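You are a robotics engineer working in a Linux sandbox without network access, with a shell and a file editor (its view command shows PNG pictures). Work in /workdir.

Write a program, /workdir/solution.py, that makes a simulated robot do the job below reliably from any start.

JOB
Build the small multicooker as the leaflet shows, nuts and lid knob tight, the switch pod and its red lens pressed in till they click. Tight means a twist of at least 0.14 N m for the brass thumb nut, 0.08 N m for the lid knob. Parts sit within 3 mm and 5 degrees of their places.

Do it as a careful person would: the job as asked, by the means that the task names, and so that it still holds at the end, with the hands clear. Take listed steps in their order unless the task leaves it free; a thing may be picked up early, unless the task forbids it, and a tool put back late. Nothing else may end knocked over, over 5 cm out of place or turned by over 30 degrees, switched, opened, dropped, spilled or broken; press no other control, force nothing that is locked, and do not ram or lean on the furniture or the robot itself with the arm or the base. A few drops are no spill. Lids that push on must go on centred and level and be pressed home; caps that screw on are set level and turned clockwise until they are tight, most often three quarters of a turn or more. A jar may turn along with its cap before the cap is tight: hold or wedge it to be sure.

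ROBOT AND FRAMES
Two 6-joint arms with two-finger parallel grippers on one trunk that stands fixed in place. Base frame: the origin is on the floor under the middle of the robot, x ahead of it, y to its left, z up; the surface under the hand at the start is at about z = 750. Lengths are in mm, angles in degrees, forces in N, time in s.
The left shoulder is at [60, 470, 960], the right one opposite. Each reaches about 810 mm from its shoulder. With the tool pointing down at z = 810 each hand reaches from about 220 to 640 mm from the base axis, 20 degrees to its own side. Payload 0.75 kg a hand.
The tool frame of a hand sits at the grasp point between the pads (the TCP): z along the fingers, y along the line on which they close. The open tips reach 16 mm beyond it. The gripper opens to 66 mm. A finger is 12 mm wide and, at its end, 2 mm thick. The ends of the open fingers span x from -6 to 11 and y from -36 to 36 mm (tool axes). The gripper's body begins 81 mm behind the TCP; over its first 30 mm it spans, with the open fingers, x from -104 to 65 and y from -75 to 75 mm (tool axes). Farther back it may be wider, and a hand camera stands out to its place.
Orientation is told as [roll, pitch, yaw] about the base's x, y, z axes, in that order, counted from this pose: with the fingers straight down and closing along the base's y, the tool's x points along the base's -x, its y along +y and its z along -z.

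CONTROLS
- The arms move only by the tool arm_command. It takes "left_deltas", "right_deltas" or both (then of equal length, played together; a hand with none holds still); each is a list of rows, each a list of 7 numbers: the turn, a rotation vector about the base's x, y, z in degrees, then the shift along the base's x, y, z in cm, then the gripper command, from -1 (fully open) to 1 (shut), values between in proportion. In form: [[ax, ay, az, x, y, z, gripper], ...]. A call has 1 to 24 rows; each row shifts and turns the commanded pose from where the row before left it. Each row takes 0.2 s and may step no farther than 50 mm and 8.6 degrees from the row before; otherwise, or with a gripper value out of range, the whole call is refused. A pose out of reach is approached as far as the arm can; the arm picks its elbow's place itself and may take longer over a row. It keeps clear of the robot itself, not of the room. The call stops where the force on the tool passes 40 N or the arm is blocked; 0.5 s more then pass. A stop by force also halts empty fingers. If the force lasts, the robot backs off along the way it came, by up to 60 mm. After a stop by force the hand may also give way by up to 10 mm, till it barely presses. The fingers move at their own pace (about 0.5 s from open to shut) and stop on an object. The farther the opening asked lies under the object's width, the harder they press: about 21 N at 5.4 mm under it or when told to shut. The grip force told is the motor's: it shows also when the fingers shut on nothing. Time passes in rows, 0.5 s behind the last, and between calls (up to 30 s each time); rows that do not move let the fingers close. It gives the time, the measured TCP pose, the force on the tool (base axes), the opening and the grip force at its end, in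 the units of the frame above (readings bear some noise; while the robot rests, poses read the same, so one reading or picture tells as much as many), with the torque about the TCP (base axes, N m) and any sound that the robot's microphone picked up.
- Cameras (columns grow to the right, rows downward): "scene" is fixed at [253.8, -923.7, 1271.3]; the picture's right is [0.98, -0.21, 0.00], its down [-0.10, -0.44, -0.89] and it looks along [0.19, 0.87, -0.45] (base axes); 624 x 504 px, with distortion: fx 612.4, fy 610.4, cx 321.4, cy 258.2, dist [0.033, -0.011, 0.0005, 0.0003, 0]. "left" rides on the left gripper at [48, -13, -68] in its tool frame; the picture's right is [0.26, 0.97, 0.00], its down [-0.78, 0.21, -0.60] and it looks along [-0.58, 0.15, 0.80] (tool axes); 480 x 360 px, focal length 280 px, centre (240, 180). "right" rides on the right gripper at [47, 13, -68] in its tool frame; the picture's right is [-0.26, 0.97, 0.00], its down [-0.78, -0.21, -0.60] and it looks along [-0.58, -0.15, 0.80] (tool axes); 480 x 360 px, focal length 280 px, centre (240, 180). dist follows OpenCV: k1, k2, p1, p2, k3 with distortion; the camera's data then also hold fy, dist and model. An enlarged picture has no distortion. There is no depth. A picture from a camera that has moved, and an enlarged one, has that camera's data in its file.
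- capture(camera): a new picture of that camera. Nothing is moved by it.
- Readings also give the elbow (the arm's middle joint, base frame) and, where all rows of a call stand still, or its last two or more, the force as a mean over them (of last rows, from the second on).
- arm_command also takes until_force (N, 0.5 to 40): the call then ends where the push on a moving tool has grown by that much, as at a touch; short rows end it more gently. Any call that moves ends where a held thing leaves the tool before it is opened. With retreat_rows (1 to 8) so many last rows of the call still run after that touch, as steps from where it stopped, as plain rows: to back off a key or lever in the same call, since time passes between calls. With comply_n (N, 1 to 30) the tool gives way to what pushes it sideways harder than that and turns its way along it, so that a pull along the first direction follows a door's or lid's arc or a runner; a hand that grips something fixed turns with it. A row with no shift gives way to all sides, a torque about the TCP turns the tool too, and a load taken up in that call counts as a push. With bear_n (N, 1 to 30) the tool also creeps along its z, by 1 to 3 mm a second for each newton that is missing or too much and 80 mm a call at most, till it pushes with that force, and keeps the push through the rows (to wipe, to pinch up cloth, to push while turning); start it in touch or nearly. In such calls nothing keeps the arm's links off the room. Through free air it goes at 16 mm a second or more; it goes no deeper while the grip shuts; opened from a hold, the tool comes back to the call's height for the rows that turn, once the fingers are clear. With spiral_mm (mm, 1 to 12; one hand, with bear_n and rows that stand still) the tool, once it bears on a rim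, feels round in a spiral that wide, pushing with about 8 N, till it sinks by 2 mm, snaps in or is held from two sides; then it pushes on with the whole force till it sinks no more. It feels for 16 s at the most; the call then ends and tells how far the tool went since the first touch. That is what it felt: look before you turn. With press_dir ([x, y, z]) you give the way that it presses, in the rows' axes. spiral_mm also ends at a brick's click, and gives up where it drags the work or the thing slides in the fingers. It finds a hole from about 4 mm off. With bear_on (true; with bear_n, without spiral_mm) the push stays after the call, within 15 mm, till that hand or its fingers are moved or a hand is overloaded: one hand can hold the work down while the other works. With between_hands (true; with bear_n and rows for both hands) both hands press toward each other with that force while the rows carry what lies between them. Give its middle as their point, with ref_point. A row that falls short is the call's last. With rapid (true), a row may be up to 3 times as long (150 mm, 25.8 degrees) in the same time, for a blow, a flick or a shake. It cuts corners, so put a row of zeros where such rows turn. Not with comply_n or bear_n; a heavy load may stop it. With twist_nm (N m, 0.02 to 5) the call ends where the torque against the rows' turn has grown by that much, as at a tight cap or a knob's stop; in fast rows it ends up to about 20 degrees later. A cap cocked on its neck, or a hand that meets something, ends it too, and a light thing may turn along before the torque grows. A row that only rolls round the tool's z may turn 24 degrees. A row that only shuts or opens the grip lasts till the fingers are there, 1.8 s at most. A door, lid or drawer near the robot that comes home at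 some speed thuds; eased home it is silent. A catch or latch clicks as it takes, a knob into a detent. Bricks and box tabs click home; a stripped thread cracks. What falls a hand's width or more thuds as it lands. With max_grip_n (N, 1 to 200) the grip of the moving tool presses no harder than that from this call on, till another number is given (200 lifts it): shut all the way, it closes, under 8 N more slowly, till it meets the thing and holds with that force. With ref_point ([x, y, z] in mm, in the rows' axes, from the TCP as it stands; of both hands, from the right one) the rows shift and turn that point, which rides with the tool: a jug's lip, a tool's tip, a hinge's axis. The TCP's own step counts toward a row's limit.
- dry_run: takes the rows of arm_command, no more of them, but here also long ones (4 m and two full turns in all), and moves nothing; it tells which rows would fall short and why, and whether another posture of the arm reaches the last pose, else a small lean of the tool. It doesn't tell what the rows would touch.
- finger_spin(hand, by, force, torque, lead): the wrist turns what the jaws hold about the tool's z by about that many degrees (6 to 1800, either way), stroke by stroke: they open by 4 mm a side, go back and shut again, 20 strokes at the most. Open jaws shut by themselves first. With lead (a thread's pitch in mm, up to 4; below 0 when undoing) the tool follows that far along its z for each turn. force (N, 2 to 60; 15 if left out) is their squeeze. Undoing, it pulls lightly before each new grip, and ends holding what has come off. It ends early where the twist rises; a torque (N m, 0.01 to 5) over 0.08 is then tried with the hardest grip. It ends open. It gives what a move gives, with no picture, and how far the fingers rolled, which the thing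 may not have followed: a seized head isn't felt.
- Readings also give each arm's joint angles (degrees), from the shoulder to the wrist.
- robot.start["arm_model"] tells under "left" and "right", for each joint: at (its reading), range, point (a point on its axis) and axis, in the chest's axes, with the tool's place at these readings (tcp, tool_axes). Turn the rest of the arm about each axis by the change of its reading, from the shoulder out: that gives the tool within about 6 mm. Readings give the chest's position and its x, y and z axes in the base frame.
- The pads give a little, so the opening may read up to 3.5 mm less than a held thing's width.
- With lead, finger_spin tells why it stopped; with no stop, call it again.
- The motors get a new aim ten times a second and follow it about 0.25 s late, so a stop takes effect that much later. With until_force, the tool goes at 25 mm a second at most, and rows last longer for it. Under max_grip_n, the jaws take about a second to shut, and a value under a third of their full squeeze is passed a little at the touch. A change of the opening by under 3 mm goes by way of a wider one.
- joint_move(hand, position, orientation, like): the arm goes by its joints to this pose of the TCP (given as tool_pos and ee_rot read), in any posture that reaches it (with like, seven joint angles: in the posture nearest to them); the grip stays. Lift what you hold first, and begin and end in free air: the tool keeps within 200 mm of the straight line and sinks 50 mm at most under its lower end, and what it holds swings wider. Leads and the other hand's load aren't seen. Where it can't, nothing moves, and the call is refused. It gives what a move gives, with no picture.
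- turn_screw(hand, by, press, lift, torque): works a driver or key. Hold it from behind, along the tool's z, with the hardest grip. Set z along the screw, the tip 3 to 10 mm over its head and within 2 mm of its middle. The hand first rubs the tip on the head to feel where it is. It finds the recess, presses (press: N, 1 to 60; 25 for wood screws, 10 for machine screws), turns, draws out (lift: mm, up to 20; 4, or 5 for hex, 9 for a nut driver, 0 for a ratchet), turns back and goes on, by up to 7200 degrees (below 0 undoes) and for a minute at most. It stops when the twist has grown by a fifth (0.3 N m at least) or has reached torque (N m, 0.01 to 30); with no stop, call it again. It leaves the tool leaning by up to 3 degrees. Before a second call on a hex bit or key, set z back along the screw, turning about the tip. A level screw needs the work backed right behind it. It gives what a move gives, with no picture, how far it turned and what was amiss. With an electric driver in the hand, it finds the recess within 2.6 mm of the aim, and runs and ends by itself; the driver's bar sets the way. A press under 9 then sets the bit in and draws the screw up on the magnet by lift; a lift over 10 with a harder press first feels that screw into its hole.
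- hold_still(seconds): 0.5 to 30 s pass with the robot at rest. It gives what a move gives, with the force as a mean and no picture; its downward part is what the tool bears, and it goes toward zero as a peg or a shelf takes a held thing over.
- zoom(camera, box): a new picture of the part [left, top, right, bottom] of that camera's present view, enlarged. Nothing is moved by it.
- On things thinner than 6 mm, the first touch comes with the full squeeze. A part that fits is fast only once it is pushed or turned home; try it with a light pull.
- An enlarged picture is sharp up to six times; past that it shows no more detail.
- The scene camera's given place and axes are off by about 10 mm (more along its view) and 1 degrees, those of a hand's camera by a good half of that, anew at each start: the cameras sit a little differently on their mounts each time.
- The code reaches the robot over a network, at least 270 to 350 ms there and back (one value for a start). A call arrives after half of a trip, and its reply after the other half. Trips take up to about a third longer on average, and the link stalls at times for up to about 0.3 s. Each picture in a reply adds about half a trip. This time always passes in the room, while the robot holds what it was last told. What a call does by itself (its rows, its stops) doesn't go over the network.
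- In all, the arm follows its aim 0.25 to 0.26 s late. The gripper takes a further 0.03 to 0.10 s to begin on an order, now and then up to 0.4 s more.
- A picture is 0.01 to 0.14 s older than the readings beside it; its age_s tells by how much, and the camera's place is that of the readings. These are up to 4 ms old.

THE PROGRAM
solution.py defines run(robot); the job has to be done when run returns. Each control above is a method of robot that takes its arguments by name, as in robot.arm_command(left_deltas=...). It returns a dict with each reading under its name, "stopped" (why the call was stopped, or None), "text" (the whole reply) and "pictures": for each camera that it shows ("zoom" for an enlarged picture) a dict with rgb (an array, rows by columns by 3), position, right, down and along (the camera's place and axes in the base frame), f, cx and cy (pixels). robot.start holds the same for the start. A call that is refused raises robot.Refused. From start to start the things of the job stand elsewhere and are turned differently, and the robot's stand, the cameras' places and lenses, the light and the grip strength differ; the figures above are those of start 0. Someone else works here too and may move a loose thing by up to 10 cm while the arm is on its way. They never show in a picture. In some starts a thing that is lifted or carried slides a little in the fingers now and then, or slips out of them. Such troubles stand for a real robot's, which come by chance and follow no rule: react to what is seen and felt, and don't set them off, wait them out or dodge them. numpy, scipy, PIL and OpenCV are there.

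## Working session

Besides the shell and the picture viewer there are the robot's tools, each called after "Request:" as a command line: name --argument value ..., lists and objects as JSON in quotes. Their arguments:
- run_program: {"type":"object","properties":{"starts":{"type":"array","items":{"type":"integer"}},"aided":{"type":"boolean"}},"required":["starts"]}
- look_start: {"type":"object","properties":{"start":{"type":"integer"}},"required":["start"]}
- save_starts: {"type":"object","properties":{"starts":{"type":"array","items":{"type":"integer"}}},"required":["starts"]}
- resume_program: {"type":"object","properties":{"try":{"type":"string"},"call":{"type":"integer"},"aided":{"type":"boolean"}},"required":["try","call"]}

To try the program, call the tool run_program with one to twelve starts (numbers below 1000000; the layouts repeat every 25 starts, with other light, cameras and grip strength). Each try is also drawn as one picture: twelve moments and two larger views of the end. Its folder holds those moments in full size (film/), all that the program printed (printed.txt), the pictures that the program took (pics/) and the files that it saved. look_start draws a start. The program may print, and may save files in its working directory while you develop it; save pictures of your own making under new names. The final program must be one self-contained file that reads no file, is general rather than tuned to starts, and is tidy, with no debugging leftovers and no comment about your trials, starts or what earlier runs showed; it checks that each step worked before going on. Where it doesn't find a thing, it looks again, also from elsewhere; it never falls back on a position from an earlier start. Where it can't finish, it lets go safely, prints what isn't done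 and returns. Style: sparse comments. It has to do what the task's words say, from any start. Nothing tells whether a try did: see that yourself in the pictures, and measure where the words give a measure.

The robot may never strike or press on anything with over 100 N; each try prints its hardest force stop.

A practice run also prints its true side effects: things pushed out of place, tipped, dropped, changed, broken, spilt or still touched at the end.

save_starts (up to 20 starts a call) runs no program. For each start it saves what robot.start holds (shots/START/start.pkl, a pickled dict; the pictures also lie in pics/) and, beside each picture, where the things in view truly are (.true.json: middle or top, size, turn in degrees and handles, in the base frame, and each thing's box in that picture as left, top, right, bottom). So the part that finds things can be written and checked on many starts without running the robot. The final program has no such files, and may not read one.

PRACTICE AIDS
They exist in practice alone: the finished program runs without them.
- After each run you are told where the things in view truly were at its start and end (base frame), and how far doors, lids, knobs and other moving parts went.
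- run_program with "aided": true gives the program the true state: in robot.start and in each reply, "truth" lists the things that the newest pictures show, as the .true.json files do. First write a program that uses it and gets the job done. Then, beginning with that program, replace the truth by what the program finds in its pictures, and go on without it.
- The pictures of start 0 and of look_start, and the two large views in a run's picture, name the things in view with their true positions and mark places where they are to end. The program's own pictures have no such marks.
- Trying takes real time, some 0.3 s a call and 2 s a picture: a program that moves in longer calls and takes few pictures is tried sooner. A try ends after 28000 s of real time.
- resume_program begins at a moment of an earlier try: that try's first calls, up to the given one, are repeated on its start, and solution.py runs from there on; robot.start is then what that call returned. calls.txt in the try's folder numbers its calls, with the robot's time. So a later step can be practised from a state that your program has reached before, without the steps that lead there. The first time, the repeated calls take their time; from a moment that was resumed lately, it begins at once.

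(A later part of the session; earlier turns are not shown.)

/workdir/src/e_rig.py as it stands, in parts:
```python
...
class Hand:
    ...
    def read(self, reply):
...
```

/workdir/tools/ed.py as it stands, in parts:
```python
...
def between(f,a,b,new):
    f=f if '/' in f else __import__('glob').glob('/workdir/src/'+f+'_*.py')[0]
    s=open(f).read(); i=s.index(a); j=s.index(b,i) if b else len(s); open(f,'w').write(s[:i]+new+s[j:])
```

```bash
cd /workdir && cat src/i_skills.py src/j_job.py
```

```text
# ---------------------------------------------------------------- looking, taking and setting down

# For the left camera: its place, the heading of its sight and its angle from the vertical.
SURVEY = [(290, 420, 1050, 5, 22), (290, 220, 1060, 0, 22), (300, 30, 1040, -10, 28), (500, 150, 1050, 60, 22),
          (560, 480, 1050, -70, 15), (620, 230, 1040, -140, 8), (600, 480, 1050, 130, 8)]
SURVEY_PAIRS = [(0, 2), (1, 1), (2, 0), (3, 4), (5, 6), (4, 3), (6, 5)]


def parking(hand):
    return pose([340, -hand.chain.side * 530, 1010], tool_axes(0))


def demand(condition, complaint):
    if not condition:
        raise Setback(complaint)


class Worker:
    """Moves one arm at a time, finds the parts, takes them and sets them down."""

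    def __init__(self, robot):
        self.rig = Rig(robot)
        self.hands, self.world, self.white = self.rig.hands, None, {}

    # ---- moving

    def travel(self, hand, goal):
        for mover, T in [(other, parking(other)) for other in self.hands if other is not hand] + [(hand, goal)]:
            if mover is hand or norm(gap(mover.tool, T)) > 25:
                mover.drift = np.eye(4)
                stopped = self.rig.follow({mover: route(self.world, mover, T, 30.0 if mover.held else 45.0)})
                demand(not stopped, stopped)

    def line(self, hand, goal, step=12.0, **options):
        stopped = self.rig.line(hand, goal, step, **options)
        demand(not stopped, stopped)

    def settle(self, hand, goal, step=12.0, tolerance=0.8, point=TIP):
        """Brings a point that rides on the tool to where it is at the goal; returns what is left."""
        for _ in range(3):
            self.line(hand, goal, step, point=apply(goal, point))
            left = apply(goal, point) - apply(hand.tool, point)
            if norm(left) < tolerance or norm(left) > 3:
                break
        return left

    # ---- looking

    def view_of(self, hand, picture, camera):
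        view, tool = View(picture, camera, self.white[hand]), camera @ inv(self.rig.cal.mount(hand.name))
        if hand.held:
            view.hiders = [(FINGER, tool @ np.diag([1, side, 1, 1]) @ pose(EY * (hand.opening + 1) / 2)) for side in (1, -1)]
        else:
            for corners in finger_corners(hand.opening, 2.0):
                view.cover(apply(tool, corners))
        return view

    def look(self, hand):
        picture = self.rig.shoot(hand)
        self.rig.locate(hand, picture, learn=hand.held is None)
        return self.view_of(hand, picture, hand.camera)

    def look_closely(self, hand, point, radius):
        """An enlarged view of what lies within the radius of the point."""
        lens = self.rig.robot.start["pictures"][hand.name]
        local, frame = apply(inv(hand.camera), point), np.array(lens["rgb"].shape[1::-1]) / 2
        half = frame * np.clip(radius * lens["f"] / local[2] / frame[1], 1 / 6, 1)
        middle = np.clip(local[:2] / local[2] * lens["f"] + [lens["cx"], lens["cy"]], half, 2 * frame - half)
        picture = self.rig.shoot(hand, np.r_[middle - half, middle + half] if half[0] < frame[0] else None)
        return self.view_of(hand, picture, hand.camera)

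    def look_at(self, point, distance, avoid=()):
        """Goes to look at the point; returns the hand and its line of sight."""
        hand, T, sight = vantage(self.world, [hand for hand in self.hands if hand.held is None], point, distance, avoid)
        hand.width = FULL_OPEN
        self.travel(hand, T)
        return hand, sight

    def survey(self):
        """Calibrates both arms on the mat's grid and finds the mat and all parts."""
        rig, cal, shots = self.rig, self.rig.cal, []
        for lower in (0, 35):
            for pair in SURVEY_PAIRS:
                ways = {}
                for hand, (x, y, z, towards, slant) in zip(self.hands, (SURVEY[k] for k in pair)):
                    side = -hand.chain.side
                    camera = pose([x, side * y, z - lower], rot(2, side * towards) @ rot(1, 180 - slant) @ rot(2, 90))
                    ways[hand] = hand.track(camera @ inv(cal.mount(hand.name)))
                rig.follow(ways)
                shots += [(hand, hand.q, rig.shoot(hand)) for hand in self.hands]
            if min(cal.begin([(hand.name, q, picture) for hand, q, picture in shots]).values()) > 2:
                break
        else:
            raise Setback("the mat's grid does not show")
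        rig.follow({hand: hand.track(parking(hand)) for hand in self.hands})
        for hand in self.hands:
            pictures = [picture for h, _, picture in shots if h is hand]
            self.white[hand] = np.median(np.log(4.0 + np.vstack([p["rgb"][mat_pixels(np.float32(p["rgb"]))] for p in pictures])), 0)
            mount, T = cal.mount(hand.name), np.eye(4)
            fingers = View(dict(pictures[0], rgb=np.uint8(np.median([p["rgb"] for p in pictures], 0))), mount)
            for reach in (6, 3, 1.5):
                fit = refine(OPEN_FINGERS, [fingers], T, np.eye(4), about(spread_of(0.3, 3), T, mount[:3, 3]), reach=reach)
                T = fit.T
            if fit.share > 0.8:
                cal.pin(hand.name, TIP - apply(T, TIP))
        views = []
        for hand, q, picture in shots:
            camera = cal.locate(hand.name, q, picture, False)
            views.append(self.view_of(hand, picture, cal.camera(hand.name, q)[0] if camera is None else camera))
        self.world = World(find_mat(views, cal.x[30:]))
        self.find(self.world.things, views)
        self.world.fence_leaflet()

    def find(self, things, views, near=None):
        """Finds these parts in the views, and takes more where too little shows; first about `near`, if given."""
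        world, spots, probed = self.world, self.world.spots(25.0).reshape(-1, 3) + 8 * EZ, []
        for thing in things:
            thing.T = None
        unseen, area, fresh, hunches = np.ones(len(spots), bool), (None, 0.0), list(views), []
        for _ in range(30):
            for thing in [thing for thing in things if thing.T is None and fresh]:
                stand = thing.kind.name == "paddle" and area[0] is None
                merit, T = detect(world, thing, views, *((world.origin + STAND, 30.0) if stand else area))
                if merit > (0.32 if thing.shape.radius > 30 or area[1] == 25 else 0.45):
                    thing.T = T
                elif merit > 0.15:
                    hunches.append((merit, thing, apply(T, thing.kind.middle)))
            missing = [thing for thing in things if thing.T is None]
            if not missing:
                return
            for view in fresh:
                unseen &= ~(view.shows(spots, world.solids()) & (norm(spots - view.camera[:3, 3]) < 1.5 * view.f))
            hunches = sorted((h for h in hunches if h[1].T is None and all(norm(h[2] - p) > 15 for p in probed)), key=lambda h: -h[0])
            wanted = unseen * (1 + 30 * (norm(spots - near) < 130) if near is not None else 1)
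            worth = (norm(spots[:, None] - spots) < 110) @ wanted * unseen
            close = hunches and (hunches[0][0] > 0.3 or worth.max() < 8)
            if not close and not unseen.any():
                break
            point = hunches[0][2] if close else near if near is not None and not views else spots[worth.argmax()]
            unseen &= norm(spots - point) > 40
            probed.append(point)
            try:
                hand, _ = self.look_at(point, max(190, 3 * hunches[0][1].shape.radius) if close else 290)
            except Setback:
                fresh = []
                continue
            fresh = [self.look(hand)] + ([self.look_closely(hand, point, hunches[0][1].shape.radius + 25)] if close else [])
            views, area = views + fresh, (point, 25 if close else 220)
        raise Setback("the %s cannot be found" % missing[0].kind.name)

    def confirm(self, thing, hand):
        """Measures the part under the hand anew; tells whether it still is where it was thought to be."""
        before, shape, others = thing.T, thing.shape, self.world.solids([thing])
        views = [self.look(hand)]
        if shape.radius > 60:
            spread = about(spread_of([0.6, 0.6, 1.5], [2.5, 2.5, 1]), before, apply(hand.tool, TIP))
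            fit = refine(shape, views, refine(shape, views, before, before, spread, others, 4.0).T, before, spread, others)
            found = fit.share > 0.42
        else:
            views.append(self.look_closely(hand, thing.middle, shape.radius + 12))
            merit, fit = search(self.world, thing.kind, views, np.r_[thing.middle[:2], self.world.floor(thing.middle)], others, before)
            found = merit > 0.33
        if not found:
            self.find([thing], views[:1], thing.middle)
            return False
        thing.T = thing.kind.matched(fit.T, before)
        return norm(gap(before, thing.T) / [8, 8, 8, 8, 8, 4]) < 1

    def size_up(self, hand, views, others):
        """Measures how the part sits in the hand."""
        shape, tool, pivot = hand.held.shape, hand.tool, apply(hand.tool, TIP - 3 * EZ)
        before = tool @ hand.hold

        def fitted(T, loose):
            spread = about(spread_of(np.array([1.2, 2.5, 1.2]) * loose, np.array([1.0, 0.4, 1.0]) * loose, tool[:3, :3]), T, pivot)
            return refine(shape, views, refine(shape, views, T, T, spread, others, 1.5 + shape.radius / 30).T, T, spread, others, 1.0)

        fit = fitted(before, 1)
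        if fit.share < 0.6:
            offsets = np.array(list(itertools.product(np.arange(-9, 10, 1.5), [0], np.arange(-6, 13, 1.5)))) @ tool[:3, :3].T
            Ts = [nudged(before, np.r_[tool[:3, :3] @ [a, b, 0], 0, 0, 0], pivot)
                  for a in ((-6, -3, 0, 3, 6) if shape.radius > 60 else (0,)) for b in range(-30, 31, 5)]
            scores = np.array([evidence(shape, views, T, offsets, 1.0) for T in Ts])
            fits = [fitted(shifted(Ts[k], offsets[scores[k].argmax()]), 2) for k in np.argsort(-scores.max(1))[:3]]
            fit = max([fit] + fits, key=lambda f: f.share - 0.05 * (f is not fit))
        demand(fit.share > 0.33, "the %s does not show in the hand" % hand.held.kind.name)
        hand.hold = inv(tool) @ fit.T
        return fit

    # ---- handling

    def pick(self, thing, move):
        """Takes the part, unless it has moved; tells whether it did."""
        hand, grip = move.hand, move.grip
        hand.width = grip.opening
        self.travel(hand, hover(thing.T @ grip.T))
        if not self.confirm(thing, hand):
            return False
        goal = thing.T @ grip.T
        self.settle(hand, hover(goal, 0.3), 20.0, 1.2)
        left = self.settle(hand, goal, 8.0)
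        demand(norm(left) < 2.5, "the fingers do not get round the %s" % thing.kind.name)
        self.rig.set_fingers(hand, 0)
        demand(grip.width - 6 < hand.opening < grip.width + 3, "the fingers missed the %s" % thing.kind.name)
        hand.held, hand.grip = thing, grip
        hand.hold = shifted(inv(grip.T), left @ goal[:3, :3] * [1, 0, 1])
        return True

    def release(self, hand):
        thing, tool = hand.held, hand.tool
        thing.T = tool @ hand.hold
        self.rig.set_fingers(hand, hand.grip.opening)
        hand.held = None
        self.line(hand, hover(tool, 0.25), 6.0, rest=0, touching=True)
        self.line(hand, hover(tool), 20.0)

    def lay(self, thing, move):
        """Sets the held part down on the table."""
        hand = move.hand
        self.travel(hand, shifted(move.goal, 14 * EZ) @ inv(hand.hold))
        self.size_up(hand, [self.look_closely(hand, apply(hand.tool @ hand.hold, thing.kind.middle), thing.shape.radius + 12)],
                     self.world.solids([thing]))
        goal = thing.kind.matched(move.goal, hand.tool @ hand.hold)
        self.line(hand, shifted(goal, 6 * EZ) @ inv(hand.hold), 8.0, rest=0)
        self.line(hand, shifted(goal, -1.2 * EZ) @ inv(hand.hold), 3.0, touching=True)
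        self.release(hand)
        thing.T = goal


# ---------------------------------------------------------------- the job

class Step:
    """A part, the part that takes it and its seat there.

    `entry` is the height over the seat at which it goes in, `free` that at which it is let go.
    """

    def __init__(self, name, parent, seat, entry, free=0.0, twist=0.0, click=False):
        self.name, self.parent, self.seat, self.entry = name, parent, pose(seat), entry
        self.free, self.twist, self.click = free, twist, click


STEPS = [Step("spring", "base", (0, 0, 19.1), 5),
         *[Step("spacer", "base", (*post, 19.1), 27) for post in POSTS],
         Step("plate", "base", (0, 0, 33.3), 12.8),
         *[Step("nut", "base", (*post, 38.3), 7.8, 6, twist=0.14) for post in POSTS],
         Step("thermostat", "plate", (0, 0, -10.1), 12, 9),
         Step("shell", "base", (0, 0, 19.0), 7),
         Step("pod", "base", (-108, 0, 10.2), 10, 3, click=True),
         Step("lens", "pod", (0, 0, 35.0), 10.5, 3, click=True),
         Step("pot", "shell", (0, 0, 28.3), 60),
         Step("lid", "pot", (0, 0, 70.0), 6),
         Step("knob", "lid", (0, 0, 31.7), 9.3, 7, twist=0.08),
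         Step("cup", "shell", (0, 101.1, 31.5), 15),
         Step("holder", "shell", (0, -98.9, 31.5), 15),
         Step("paddle", "holder", (0, 0, 2.0), 44)]


def seat_in_base(name):
    if name == "base":
        return np.eye(4)
    step = next(step for step in STEPS if step.name == name)
    return seat_in_base(step.parent) @ step.seat


class Job(Worker):
    """Builds the cooker."""

    def __init__(self, robot):
        super().__init__(robot)
        self.site, self.kept, self.done = None, [], 0

    def insist(self, action, *arguments):
        """Does something, and tries again after a setback."""
        for left in range(5, -1, -1):
            try:
                return action(*arguments)
            except Setback as setback:
                print("Setback: %s" % setback)
                if not left:
                    raise
                self.regain()

    def regain(self):
        """Frees the hands after a setback, and finds again what they have lost."""
        for hand in self.hands:
            lost = hand.held if hand.held and hand.opening < hand.grip.width - 6 else None
            where = apply(hand.tool, TIP)
            if lost:
                hand.held, lost.T = None, None
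            if hand.held is None and hand.width == 0:
                self.rig.set_fingers(hand, hand.opening + SPARE)
            if where[2] < 960:
                self.rig.line(hand, shifted(hand.tool, 25 * EZ) if hand.held else hover(hand.tool), touching=True)
            if lost:
                self.find([lost], [], np.r_[where[:2], MAT_Z])

    def fetch(self, thing, goal, screwed=False, aside=False):
        """Takes the part in the grip that gets it to the goal; with `aside`, only sets it down out of the way."""
        for _ in range(10):
            planner = Planner(self.world, self.hands, thing, self.kept)
            if planner.first[0].min() == np.inf:
                self.clear(*planner.blockers())
                continue
            move = planner.plan(goal(), screwed, aside)
            if planner.holder or self.pick(thing, move):
                if move.final:
                    return move
                self.lay(thing, move)
                if aside:
                    return None
        raise Setback("the %s does not get nearer to its place" % thing.kind.name)

    def clear(self, things, outline):
        """Sets these things down outside the outline."""
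        kept, self.kept = self.kept, self.kept + [outline]
        try:
            for thing in things:
                name = thing.kind.name
                self.fetch(thing, lambda: self.site @ seat_in_base(name), name in ("nut", "knob"), True)
        finally:
            self.kept = kept

    def place_base(self):
        """Slides the base to where one arm can work all round it."""
        world, base = self.world, self.world.all("base")[0]
        self.site = choose_site(world, self.hands)
        self.kept = [apply(self.site, np.r_[ring_points(125, 0, 24), BASE.points[::20]])]
        for _ in range(12):
            if norm(gap(base.T, self.site)) < 8:
                self.site, base.built = base.T, True
                return
            way = np.vstack([apply(T, BASE.points[::20]) for T in (base.T, self.site)])
            crowd = [t for t in world.things if t.kind.name not in ("base", "paddle") and in_the_way(t, base.T, self.site[None])[0]]
            if crowd:
                self.clear(sorted(crowd, key=lambda t: t.shape.radius)[:1], way)
            else:
                self.slide(base)
        raise Setback("the base does not get to its place")

    def slide(self, base):
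        planner, whole = Planner(self.world, self.hands, base, self.kept), gap(base.T, self.site)
        costs = np.array([planner.options(nudged(base.T, whole * share))[0][0] for share in np.linspace(0, 1, 7)])
        costs = costs[0] + np.maximum.accumulate(costs)[2:] + np.linspace(16, 0, 5)[:, None, None]
        demand(costs.min() < np.inf, "no hand can slide the base")
        k, h, g = np.unravel_index(costs.argmin(), costs.shape)
        hand, goal = self.hands[h], nudged(base.T, whole * (k + 2) / 6)
        if self.pick(base, Move(hand, planner.grips[g], goal, True)):
            try:
                self.line(hand, goal @ inv(hand.hold), 10.0, touching=True)
            finally:
                self.release(hand)
                base.T = self.world.laid(base.kind, rot(2, heading(base.T[:3, 0])), base.middle)
            self.confirm(base, hand)

    def find_parent(self, step, views, others, loose=1.0):
        """Measures the part that has the step's seat, and lets all that is built follow it; returns the seat's pose."""
        parent = self.world.all(step.parent)[0]
        others = [(shape, T) for shape, T in others if shape is not parent.shape]
        spread = about(spread_of([0.25, 0.25, 0.6], np.array([1.5, 1.5, 0.6]) * loose), parent.T, apply(parent.T, step.seat[:3, 3]))
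        fit = refine(parent.shape, views, parent.T, parent.T, spread, others, 3.0 * loose)
        fit = refine(parent.shape, views, fit.T, parent.T, spread, others, 1.0)
        demand(fit.share > 0.3, "the %s does not show" % step.parent)
        change, pivot = gap(parent.T, fit.T) * [0, 0, 1, 1, 1, 0], parent.T[:3, 3]
        for thing in self.world.things:
            if thing.built:
                thing.T = nudged(thing.T, change, pivot)
        return fit.T @ step.seat

    def line_up(self, step, hand):
        """Brings the held part just over its seat, looking at both; returns the seat's pose."""
        thing = hand.held
        for look in range(5):
            T = hand.tool @ hand.hold
            radius = thing.shape.radius + 10
            views = [self.look(hand)] if look == 0 or radius > 50 else []
            if radius <= 50:
                views.append(self.look_closely(hand, apply(T, thing.kind.middle) - 5 * EZ, radius))
            self.size_up(hand, views[-1:], self.world.solids([thing]))
            T = hand.tool @ hand.hold
            seat = thing.kind.matched(self.find_parent(step, views, self.world.solids([thing]) + [(thing.shape, T)]), T)
            target = shifted(seat, (step.entry + 3) * EZ)
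            if step.twist:
                target = pose(target[:3, 3], turn_to(hand.tool[:3, 2], -EZ) @ T[:3, :3])
            off = gap(T, target)
            if look and norm(off[3:5]) + np.radians(norm(off[:3])) * thing.shape.radius / 2 < 0.6 + 0.15 * look:
                break
            self.line(hand, target @ inv(hand.hold), 6.0, point=target[:3, 3])
        return seat, target

    def insert(self, step, hand):
        """Lowers the held part onto its seat."""
        seat, target = self.line_up(step, hand)
        for depth in [step.entry - 6] * int(step.entry - step.free > 14) + [step.free - 2]:
            goal = shifted(target, EZ * (depth - step.entry - 3))
            self.line(hand, goal @ inv(hand.hold), 2.5 if depth > step.entry - 15 else 5.0, point=goal[:3, 3], touching=True)
            height = (hand.tool @ hand.hold)[2, 3] - seat[2, 3]
            demand(height < max(depth, step.free) + 2.5, "the %s does not go in" % step.name)

    def inspect(self, step, thing, hand):
        """How far the part lies from its seat."""
        views = [self.look_closely(hand, thing.middle, thing.shape.radius + 14)]
        seat = thing.kind.matched(self.find_parent(step, views, self.world.solids()), thing.T)
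        fits = []
        for height in np.arange(0, step.entry + 3, 4.0):
            T = shifted(seat, EZ * height)
            spread = about(spread_of([2, 2, 2], [1.0, 1.0, 2.5]), T, apply(T, thing.kind.middle))
            fits.append(refine(thing.shape, views, T, T, spread, self.world.solids([thing]), 2.0))
        fit = max(fits, key=lambda f: f.share)
        fit = refine(thing.shape, views, fit.T, fit.T, spread, self.world.solids([thing]), 1.0)
        return seat, fit

    def build(self, step):
        parent = self.world.all(step.parent)[0]
        loose = [thing for thing in self.world.all(step.name) if not thing.built]
        held = [hand.held for hand in self.hands if hand.held in loose]
        thing = (held or sorted(loose, key=lambda t: norm(t.middle - parent.middle)))[0]
        move = self.fetch(thing, lambda: shifted(parent.T @ step.seat, step.free * EZ), step.twist > 0)
        hand = move.hand
        self.travel(hand, shifted(move.goal, (step.entry - step.free + 12) * EZ) @ inv(hand.hold))
        self.insert(step, hand)
        if step.twist:
            self.screw(step, hand)
        self.release(hand)
        seat, fit = self.inspect(step, thing, hand)
        off = gap(seat, fit.T)
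        if fit.share < 0.35 or norm(off[3:]) > 3 or norm(off[:3]) > 5:
            raise Setback("the %s is not on its seat" % step.name)
        thing.T, thing.built = thing.kind.matched(shifted(parent.T @ step.seat, off[3:] * [1, 1, 0]), seat), True

    def work(self):
        if self.world is None:
            self.survey()
        if not self.world.all("base")[0].built:
            self.insist(self.place_base)
        for step in STEPS[self.done:]:
            self.insist(self.build, step)
            self.done += 1


def run(robot):
    job = Job(robot)
    try:
        job.work()
    except Setback as setback:
        print("Not done: %s" % setback)
```

```bash
cd /workdir && cat tools/dbg.py tools/build.py tools/lg.py tools/show.py tools/ed.py tools/dev.py; cat runs/014_start0/trace.txt; ls runs/014_start0 runs/014_start0/pics | head -80; head -60 runs/014_start0/calls.txt | cut -c1-150
```

```text
import pickle as _pk, time as _tm, base64 as _b64, traceback as _tb
LOG=[]; NOW=[0]; CALL=[0]; STOP=99; RESUME=None
np.set_printoptions(suppress=True,precision=1,linewidth=200)
_out=open('trace.txt','w')
def say(*a): print('%4d'%CALL[0],*a,file=_out,flush=True)
_print=print
def print(*a,**k):
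    _print(*a,**k)
    if 'file' not in k: say('##',*a)
class Counting:
    def __init__(s,r): s._r=r; s.start=r.start; s.Refused=r.Refused
    def __getattr__(s,n):
        def f(**k):
            CALL[0]+=1; r=getattr(s._r,n)(**k); s.last=r; NOW[0]=r.get('time_s',NOW[0])
            if r.get('stopped'): say('STOPPED',n,r['stopped'])
            snd=[l for l in r['text'].split('\n') if 'sound' in l.lower() or 'heard' in l.lower()]
            if snd: say('SOUND',snd)
            return r
        return f
def state(job):
    W=job.world
    return dict(call=CALL[0],x=job.rig.cal.x,P=job.rig.cal.P,hands=[(h.aim,h.drift,h.width,job.white[h],W.things.index(h.held) if h.held else None,h.hold,(h.grip.T,h.grip.width) if h.grip else None) for h in job.hands],origin=W.origin,things=[(t.T,t.built) for t in W.things],leaflet=W.leaflet.corners if W.leaflet else None,site=job.site,kept=job.kept,done=job.done,lens={n:{k:(v if k!='rgb' else v.shape) for k,v in p.items()} for n,p in job.rig.robot.start['pictures'].items()},model=job.rig.robot.start['arm_model'])
def restore(job,S):
    job.rig.cal.x,job.rig.cal.P=S['x'],S['P']; W=job.world=World(S['origin']); W.leaflet=Block(PALE,S['leaflet']) if S['leaflet'] is not None else None
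    for t,(T,b) in zip(W.things,S['things']): t.T,t.built=T,b
    for h,(aim,drift,width,white,held,hold,grip) in zip(job.hands,S['hands']):
        h.aim,h.drift,h.width,job.white[h],h.hold=aim,drift,width,white,hold; h.held=None if held is None else W.things[held]; h.grip=Grip(*grip) if grip else None
    job.site,job.kept,job.done=S['site'],S['kept'],S['done']; CALL[0]=S['call']
def hook(cls,name,after=None,before=None):
    f=getattr(cls,name)
    def g(self,*a,**k):
        c=before(self,*a,**k) if before else None
        r=f(self,*a,**k)
        if after: after(self,r,c,*a,**k)
        return r
    setattr(cls,name,g)
def save(job,tag):
    _pk.dump(state(job),open('state_%d.pkl'%CALL[0],'wb')); say('=====',tag,'t=%.0f cpu=%.0f wall=%.0f'%(NOW[0],_tm.process_time(),_tm.time()-T0))
def _view(self,v,c,hand,picture,camera):
    v.call=CALL[0]; W=self.world
    LOG.append(dict(call=picture.get('call',CALL[0]),hand=hand.name,camera=camera,f=v.f,middle=v.middle,white=v.white,opening=hand.opening,tool=camera@inv(self.rig.cal.mount(hand.name)),held=W.things.index(hand.held) if hand.held else None,hold=hand.hold,q=hand.q,things=[t.T for t in W.things] if W else None))
hook(Worker,'view_of',_view)
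hook(Rig,'shoot',lambda s,r,c,*a,**k:r.update(call=CALL[0]))
hook(Worker,'travel',lambda s,r,c,h,G:say('travel',h.name,G[:3,3].round(),'err',gap(G,h.tool)))
hook(Worker,'settle',lambda s,r,c,h,*a,**k:say('  settle',r,CALL[0]-c),lambda *a,**k:CALL[0])
hook(Worker,'confirm',lambda s,r,c,t,h:say('confirm',t.kind.name,r,gap(c,t.T),'tilt %.0f'%tilt_of(t.T),'drift',gap(inv(h.drift)@h.tool,h.tool)),lambda s,t,h:t.T)
hook(Worker,'size_up',lambda s,r,c,h,*a:say('  size_up %.2f'%r.share,'len %d'%r.length,gap(inv(h.grip.T),h.hold),'open %.1f'%h.opening))
hook(Worker,'pick',lambda s,r,c,t,m:say('picked',r,'open %.1f of %.1f'%(m.hand.opening,m.grip.width)),lambda s,t,m:say('PICK',t.kind.name,m.hand.name,t.middle.round(),'tilt %.0f'%(180-tilt_of(t.T@m.grip.T)),'->','seat' if m.final else m.goal[:3,3].round(),'tilt %.0f'%(180-tilt_of(m.goal@m.grip.T))))
hook(Worker,'find',lambda s,r,c,ts,*a:say('found',[(t.kind.name,*t.middle.round().astype(int).tolist(),round(tilt_of(t.T))) for t in ts]))
hook(Job,'build',lambda s,r,c,st:say('built',st.name),lambda s,st:(save(s,st.name),s.done<STOP or 1/0))
hook(Job,'place_base',lambda s,r,c:say('site',s.site[:3,3],heading(s.site[:3,0]).round(1),'origin',s.world.origin),lambda s:save(s,'base'))
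hook(Job,'inspect',lambda s,r,c,*a:say('inspect %.2f'%r[1].share,gap(r[0],r[1].T)))
hook(Job,'line_up',lambda s,r,c,st,h:say('lined up',gap(h.tool@h.hold,r[1])))
_refine=refine; LAST=[None]
def refine(*a,**k):
    LAST[0]=_refine(*a,**k); return LAST[0]
hook(Job,'find_parent',lambda s,r,c,st,*a:say('  parent %.2f'%LAST[0].share,'len %d'%LAST[0].length,gap(c,r)),lambda s,st,*a:s.world.all(st.parent)[0].T@st.seat)
def _line(s,r,c,h,G,*a,**k):
    if k.get('touching'): say('  touch',gap(G,h.tool),'F',h.force)
hook(Rig,'line',_line)
_detect=detect
def detect(w,t,*a,**k):
    r=_detect(w,t,*a,**k)
    if r[0]<.45: say('  detect',t.kind.name,'%.2f'%r[0],None if r[1] is None else r[1][:3,3].round())
    return r
_search=search
def search(w,kind,views,spot,others,before=None):
    r=_search(w,kind,views,spot,others,before)
    if before is not None and r[1]: say('  search %.2f share %.2f'%(r[0],r[1].share))
    return r
def run(robot):
    global T0; T0=_tm.time()
    robot=Counting(robot)
    if RESUME:
        S=_pk.loads(_b64.b64decode(RESUME)); robot.start=dict(robot.start,arm_model=S['model'],pictures={n:dict(p,rgb=np.zeros(p['rgb'],np.uint8)) for n,p in S['lens'].items()})
    job=Job(robot)
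    if RESUME: restore(job,S)
    try: main(job)
    except Setback as e: print('Not done:',e)
    except ZeroDivisionError: pass
    except Exception: print(_tb.format_exc()[-900:])
    finally:
        _pk.dump(LOG,open('log.pkl','wb'))
        if job.world: save(job,'end')
        _print('done',job.done,'calls',CALL[0],'t=%.0f cpu=%.0f wall=%.0f'%(NOW[0],_tm.process_time(),_tm.time()-T0))
def main(job): job.work()
import sys,glob,base64
src=''.join(open(f).read() for f in sorted(glob.glob('/workdir/src/*.py')))
for extra in sys.argv[1:]:
    if extra.endswith('.pkl'): src+='\nRESUME=%r\n'%base64.b64encode(open(extra,'rb').read())
    elif '=' in extra: src+='\n'+extra+'\n'
    else: src+='\n\n'+open(extra).read()
open('/workdir/solution.py','w').write(src)
compile(src,'solution.py','exec'); print(len(src.splitlines()),'lines')
NAMES=[k.name for k in KINDS.values() for _ in range(COUNTS[k.name])]
def load_run(d):
    d=glob.glob('/workdir/runs/'+d)[0]; L=pickle.load(open(d+'/log.pkl','rb')); out={}
    st=sorted(glob.glob(d+'/state_*.pkl'),key=lambda f:int(f.split('_')[-1][:-4])); S=pickle.load(open(st[-1],'rb')) if st else None
    for e in L:
        f=glob.glob(d+'/pics/%03d_*.png'%e['call'])
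        if not f: continue
        e['file']=f[0]; e['dir']=d; out[e['call']]=e
    return out,S
def pic_of(e): return dict(rgb=np.ascontiguousarray(cv2.imread(e['file'])[...,::-1]),f=e['f'],cx=e['middle'][0],cy=e['middle'][1])
def view_of(e):
    v=View(pic_of(e),e['camera'],e['white'])
    if e['held'] is not None: v.hiders=[(FINGER,e['tool']@np.diag([1,s,1,1])@pose(EY*(e['opening']+1)/2)) for s in (1,-1)]
    else:
        for c in finger_corners(e['opening'],2.): v.cover(apply(e['tool'],c))
    return v
def items_of(e,nxt=None):
    Ts=list((nxt or e)['things'] or [])
    if e['held'] is not None: Ts[e['held']]=e['tool']@(nxt if nxt and nxt['held']==e['held'] else e)['hold']
    return [(KINDS[n].shape,T) for n,T in zip(NAMES,Ts) if T is not None]
def tile(ims,cols,name='tmp/m.png'):
    ims=list(ims)+[ims[0]*0]*(-len(ims)%cols)
    cv2.imwrite('/workdir/'+name,np.vstack([np.hstack(ims[i:i+cols]) for i in range(0,len(ims),cols)])[...,::-1])
def label(im,t): cv2.putText(im,str(t),(5,20),0,.6,(255,255,0),2); return im
# show.py RUN call call ... : pictures with the model as believed at the next picture (suffix r = raw)
exec(open('/workdir/tools/dev.py').read())
L,S=load_run(sys.argv[1]); ks=sorted(L); ims=[]
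for a in sys.argv[2:]:
    k=int(a.rstrip('rb')); e=L[k]; nx=[L[j] for j in ks if j>k and L[j]['things'] and norm(gap(L[j]['camera'],e['camera']))>1e-3]
    it=[] if a.endswith('r') else items_of(e,None if a.endswith('b') else nx[0] if nx else dict(things=[t for t,_ in S['things']],held=None))
    ims.append(label(overlay(view_of(e),it,k=1),a))
tile(ims,min(3,len(ims)))
def sub(f,a,b,n=1):
    f=f if '/' in f else __import__('glob').glob('/workdir/src/'+f+'_*.py')[0]
    s=open(f).read(); assert s.count(a)>=1,(f,a); open(f,'w').write(s.replace(a,b,n))
def between(f,a,b,new):
    f=f if '/' in f else __import__('glob').glob('/workdir/src/'+f+'_*.py')[0]
    s=open(f).read(); i=s.index(a); j=s.index(b,i) if b else len(s); open(f,'w').write(s[:i]+new+s[j:])
import sys,pickle,json,glob,os
sys.path.insert(0,'/workdir/tools')
for _f in sorted(glob.glob('/workdir/src/*.py')): exec(compile(open(_f).read(),_f,'exec'))
np.set_printoptions(suppress=True,precision=2,linewidth=200)
from mont import mont
from tr import truth
CH={'left':Chain(-1,[60,470,960]),'right':Chain(1,[60,-470,960])}
def picq(h,p): return CH[h].inverse(pose(p['position'],Rotation.from_matrix(np.array([p['right'],p['down'],p['along']]).T).as_matrix())@inv(MOUNTS[h]))
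exec(open('/workdir/tools/draw.py').read())
exec(open('/workdir/tools/tune.py').read())
exec(open('/workdir/tools/plot.py').read())
exec(open('/workdir/tools/sv.py').read())
exec(open('/workdir/tools/lg.py').read())
  24   detect shell 0.39 [541. 330. 763.]
  24   detect pot 0.43 [ 560. -160.  761.]
  24 found [('base', 450, 30, 786, 1), ('shell', 540, 331, 807, 1), ('pot', 561, -160, 799, 1), ('lid', 342, -390, 783, 0), ('plate', 339, 380, 768, 0), ('paddle', 598, 30, 831, 3), ('holder', 617, -385, 785, 1), ('pod', 601, -300, 784, 1), ('cup', 598, -439, 769, 91), ('knob', 294, -157, 774, 0), ('thermostat', 391, 153, 774, 0), ('nut', 292, 22, 771, 0), ('nut', 434, -95, 771, 0), ('nut', 410, -258, 771, 0), ('lens', 250, 46, 760, 0), ('spring', 499, 175, 770, 0), ('spacer', 304, 142, 769, 0), ('spacer', 340, 174, 769, 0), ('spacer', 594, 161, 769, 0)]
  24 ===== base t=46 cpu=39 wall=123
  24 PICK nut left [292.  22. 771.] tilt 0 -> [448. 450. 762.] tilt 0
  26 travel left [292.  22. 849.] err [-0.2 -0.1 -0.4 -3.2 -0.8  1.5]
  28   search 0.51 share 0.60
  28 confirm nut True [-0.4 -0.2 -0.  -0.7  0.5  2.6] tilt 0 drift [0. 0. 0. 0. 0. 0.]
  30   settle [-0.2 -2.1  2.9] 2
  33   settle [ 0.6 -0.8  0.5] 3
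  34 picked True open 18.6 of 19.6
  35 travel left [447. 450. 802.] err [-0.1  0.   0.4  0.2 -0.1 -1.6]
  36   size_up 0.62 len 1277 [-0.4  0.9  0.1  0.4 -0.1 -0.2] open 18.6
  38   touch [ 0.1 -0.1 -0.1 -0.  -0.9  3.9] F [-2.7 -0.4 11. ]
  40   touch [ 0.   0.1  0.  -1.4  1.  -1.1] F [ 0.1 -1.  -2.4]
  41 PICK thermostat left [391. 153. 774.] tilt 0 -> [398. 280. 762.] tilt 0
  42 travel left [394. 154. 855.] err [ 0.3 -0.2 -0.4 -0.1 -1.5  2. ]
  44   search 0.57 share 0.74
  44 confirm thermostat True [ 0.2 -0.5  0.   0.5  0.8 -1.3] tilt 0 drift [-0.2  0.1 -0.   0.2 -0.7 -1.1]
  47   settle [ 0.7 -1.6  0.7] 3
  50   settle [ 1.3 -0.5  1.1] 3
  51 picked True open 30.7 of 32.0
  52 travel left [399. 280. 807.] err [ 0.5  0.1  0.2 -1.1  4.7 -1.6]
  53   size_up 0.76 len 842 [-2.2  1.5  0.1 -0.5  0.4 -2.8] open 30.7
  55   touch [ 0.3  0.1 -0.1 -1.4  0.8  2.6] F [-2.7  0.9 11.9]
  57   touch [-0.   0.4  0.2 -1.5  0.3 -2.7] F [-1.3  0.  -3.1]
  58 PICK base left [450.  30. 786.] tilt 1 -> seat tilt 1
  59 travel left [344.  30. 849.] err [ 0.3 -0.  -0.3 -3.8 -2.6 -2.6]
  60 confirm base True [-0.1  0.6  0.1 -0.4  0.5  2. ] tilt 0 drift [0. 0. 0. 0. 0. 0.]
  61   settle [-5.1  0.1 -2.5] 1
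  64   settle [ 0.9 -0.1  1.7] 3
  65 picked True open 57.2 of 57.2
  66   touch [-0.7 -0.8 -0.6  3.4 -2.3  3.7] F [ 6.4 -7.9  0.5]
  68   touch [ 0.2  0.1  0.1 -2.1  0.7 -0.9] F [ 0.9 -1.5 -2. ]
  70 confirm base False [ 0.  -0.2 -0.   0.8  0.2  4.9] tilt 0 drift [0. 0. 0. 0. 0. 0.]
  70 site [414.1  86.8 763.9] 11.2 origin [449.6  30.  762. ]
  70 ##     ~~~~~~~~^^
  File "solution.py", line 2028, in work
    self.insist(self.build, step)
    ~~~~~~~~~~~^^^^^^^^^^^^^^^^^^
  File "solution.py", line 1868, in insist
    return action(*arguments)
  File "solution.py", line 2071, in g
    c=before(self,*a,**k) if before else None
      ~~~~~~^^^^^^^^^^^^^
  File "solution.py", line 2089, in <lambda>
    hook(Job,'build',lambda s,r,c,st:say('built',st.name),lambda s,st:(save(s,st.name),s.done<STOP or 1/0))
                                                                       ~~~~^^^^^^^^^^^
  File "solution.py", line 2077, in save
    _pk.dump(state(job),open('state_%d.pkl'%CALL[0],'wb')); say('=====',tag,'t=%.0f cpu=%.0f wall=%.0f'%(job.rig.reply['time_s'],_tm.process_time(),_tm.time()-T0))
                                                                                                         ~~~~~~~~~~~~~^^^^^^^^^^
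KeyError: 'time_s'

runs/014_start0:
calls.txt
film
film.png
log.pkl
pics
printed.txt
solution.py
state_24.pkl
state_70.pkl
trace.txt

runs/014_start0/pics:
000_left.json
000_left.png
000_right.json
000_right.png
000_scene.json
000_scene.png
002_left.json
002_left.png
003_right.json
003_right.png
006_left.json
006_left.png
007_right.json
007_right.png
009_left.json
009_left.png
010_right.json
010_right.png
013_left.json
013_left.png
014_right.json
014_right.png
018_left.json
018_left.png
019_right.json
019_right.png
022_left.json
022_left.png
023_right.json
023_right.png
027_left.json
027_left.png
028_right.json
028_right.png
034_left.json
034_left.png
035_zoom.json
035_zoom.png
046_zoom.json
046_zoom.png
055_left.json
055_left.png
056_zoom.json
056_zoom.png
067_zoom.json
067_zoom.png
075_left.json
075_left.png
087_left.json
087_left.png
1 1.9 s arm_command
2 2.5 s capture
3 3.0 s capture
4 5.2 s arm_command
5 5.6 s capture
6 6.1 s capture
7 8.4 s arm_command
8 8.7 s capture
9 9.3 s capture
10 12.7 s arm_command
11 13.1 s capture
12 13.6 s capture
13 19.6 s arm_command
14 21.6 s arm_command
15 22.0 s capture
16 22.5 s capture
17 25.8 s arm_command
18 26.1 s capture
19 26.6 s capture
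20 32.9 s arm_command
21 34.9 s arm_command
22 35.3 s capture
23 35.8 s capture
24 46.5 s arm_command
25 82.4 s arm_command
26 83.5 s arm_command
27 83.9 s capture
28 84.5 s zoom
29 86.8 s arm_command
30 88.1 s arm_command
31 89.6 s arm_command
32 90.8 s arm_command
33 92.1 s arm_command
34 93.3 s arm_command
35 98.7 s arm_command
36 99.1 s zoom
37 100.4 s arm_command
38 102.1 s arm_command
39 104.2 s arm_command
40 105.8 s arm_command
41 107.4 s arm_command
42 112.3 s arm_command
43 112.7 s capture
44 113.3 s zoom
45 115.6 s arm_command
46 116.8 s arm_command
47 118.2 s arm_command
48 119.9 s arm_command
49 121.2 s arm_command
50 122.4 s arm_command
51 123.8 s arm_command
52 127.0 s arm_command
53 127.3 s zoom
54 129.1 s arm_command
55 130.7 s arm_command
56 132.8 s arm_command
57 134.3 s arm_command
58 136.1 s arm_command
59 139.9 s arm_command
60 140.3 s capture
```

```bash
cd /workdir && python - <<'E'
exec(open('tools/ed.py').read())
between('tools/lg.py',"    for e in L:","def pic_of","""    fs=[f for f in sorted(glob.glob(d+'/pics/*.png'),key=lambda f:int(os.path.basename(f).split('_')[0])) if not os.path.basename(f).startswith('000')]
    cs=[int(l.split()[0]) for l in open(d+'/calls.txt') if l.split()[-1] in ('capture','zoom')]
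    m=dict(zip(cs[::-1],fs[::-1]))
    for e in L:
        if e['call'] in m: e['file']=m[e['call']]; e['dir']=d; out[e['call']]=e
    return out,S
""")
E
python tools/show.py 014_start0 27 28 36 43 44 53 60 69 70; cat tmp/a.py | head -30
```

```text
exec(open('/workdir/tools/dev.py').read())
for r in ('014_start0','014_start3'):
    L,S=load_run(r); cal=Calibration(CH); cal.x,cal.P=S['x'],S['P']; print(cal.x[:15],cal.x[15:30])
    for k,e in L.items():
        if e['f']>290: continue
        p=pic_of(e); q=e['q']
        if k<24: continue
        at,_=grid_marks(np.float32(p['rgb'])); m=cal.measure(e['hand'],q,p,cal.SLOP)
        print(k,len(at),None if m is None else (cal.options(e['hand'],q,m[0],m[1]+cal.SLOP)[0][:2],np.sqrt(np.diag(m[1]))))Traceback (most recent call last):
  File "/workdir/tools/show.py", line 5, in <module>
    k=int(a.rstrip('rb')); e=L[k]; nx=[L[j] for j in ks if j>k and L[j]['things'] and norm(gap(L[j]['camera'],e['camera']))>1e-3]
                             ~^^^
KeyError: 69
```

View /workdir/tmp/m.png

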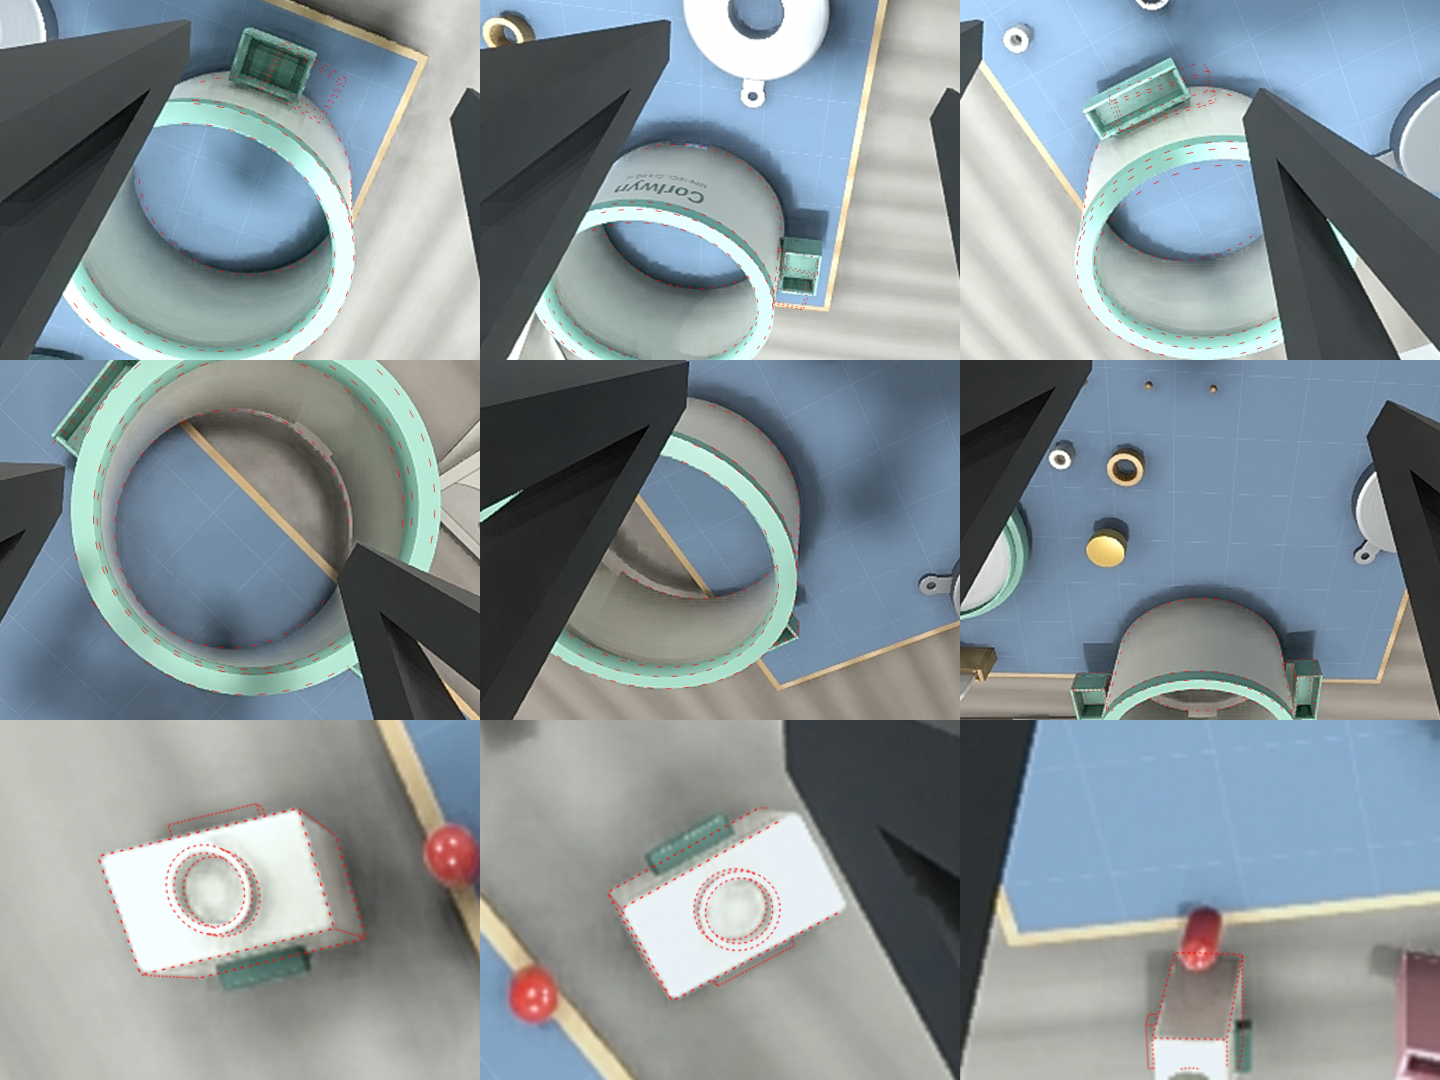

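```bash
cd /workdir && python tools/show.py 014_start0 27 28 36 43 44 53 60 70
```

```text
(no output)
```

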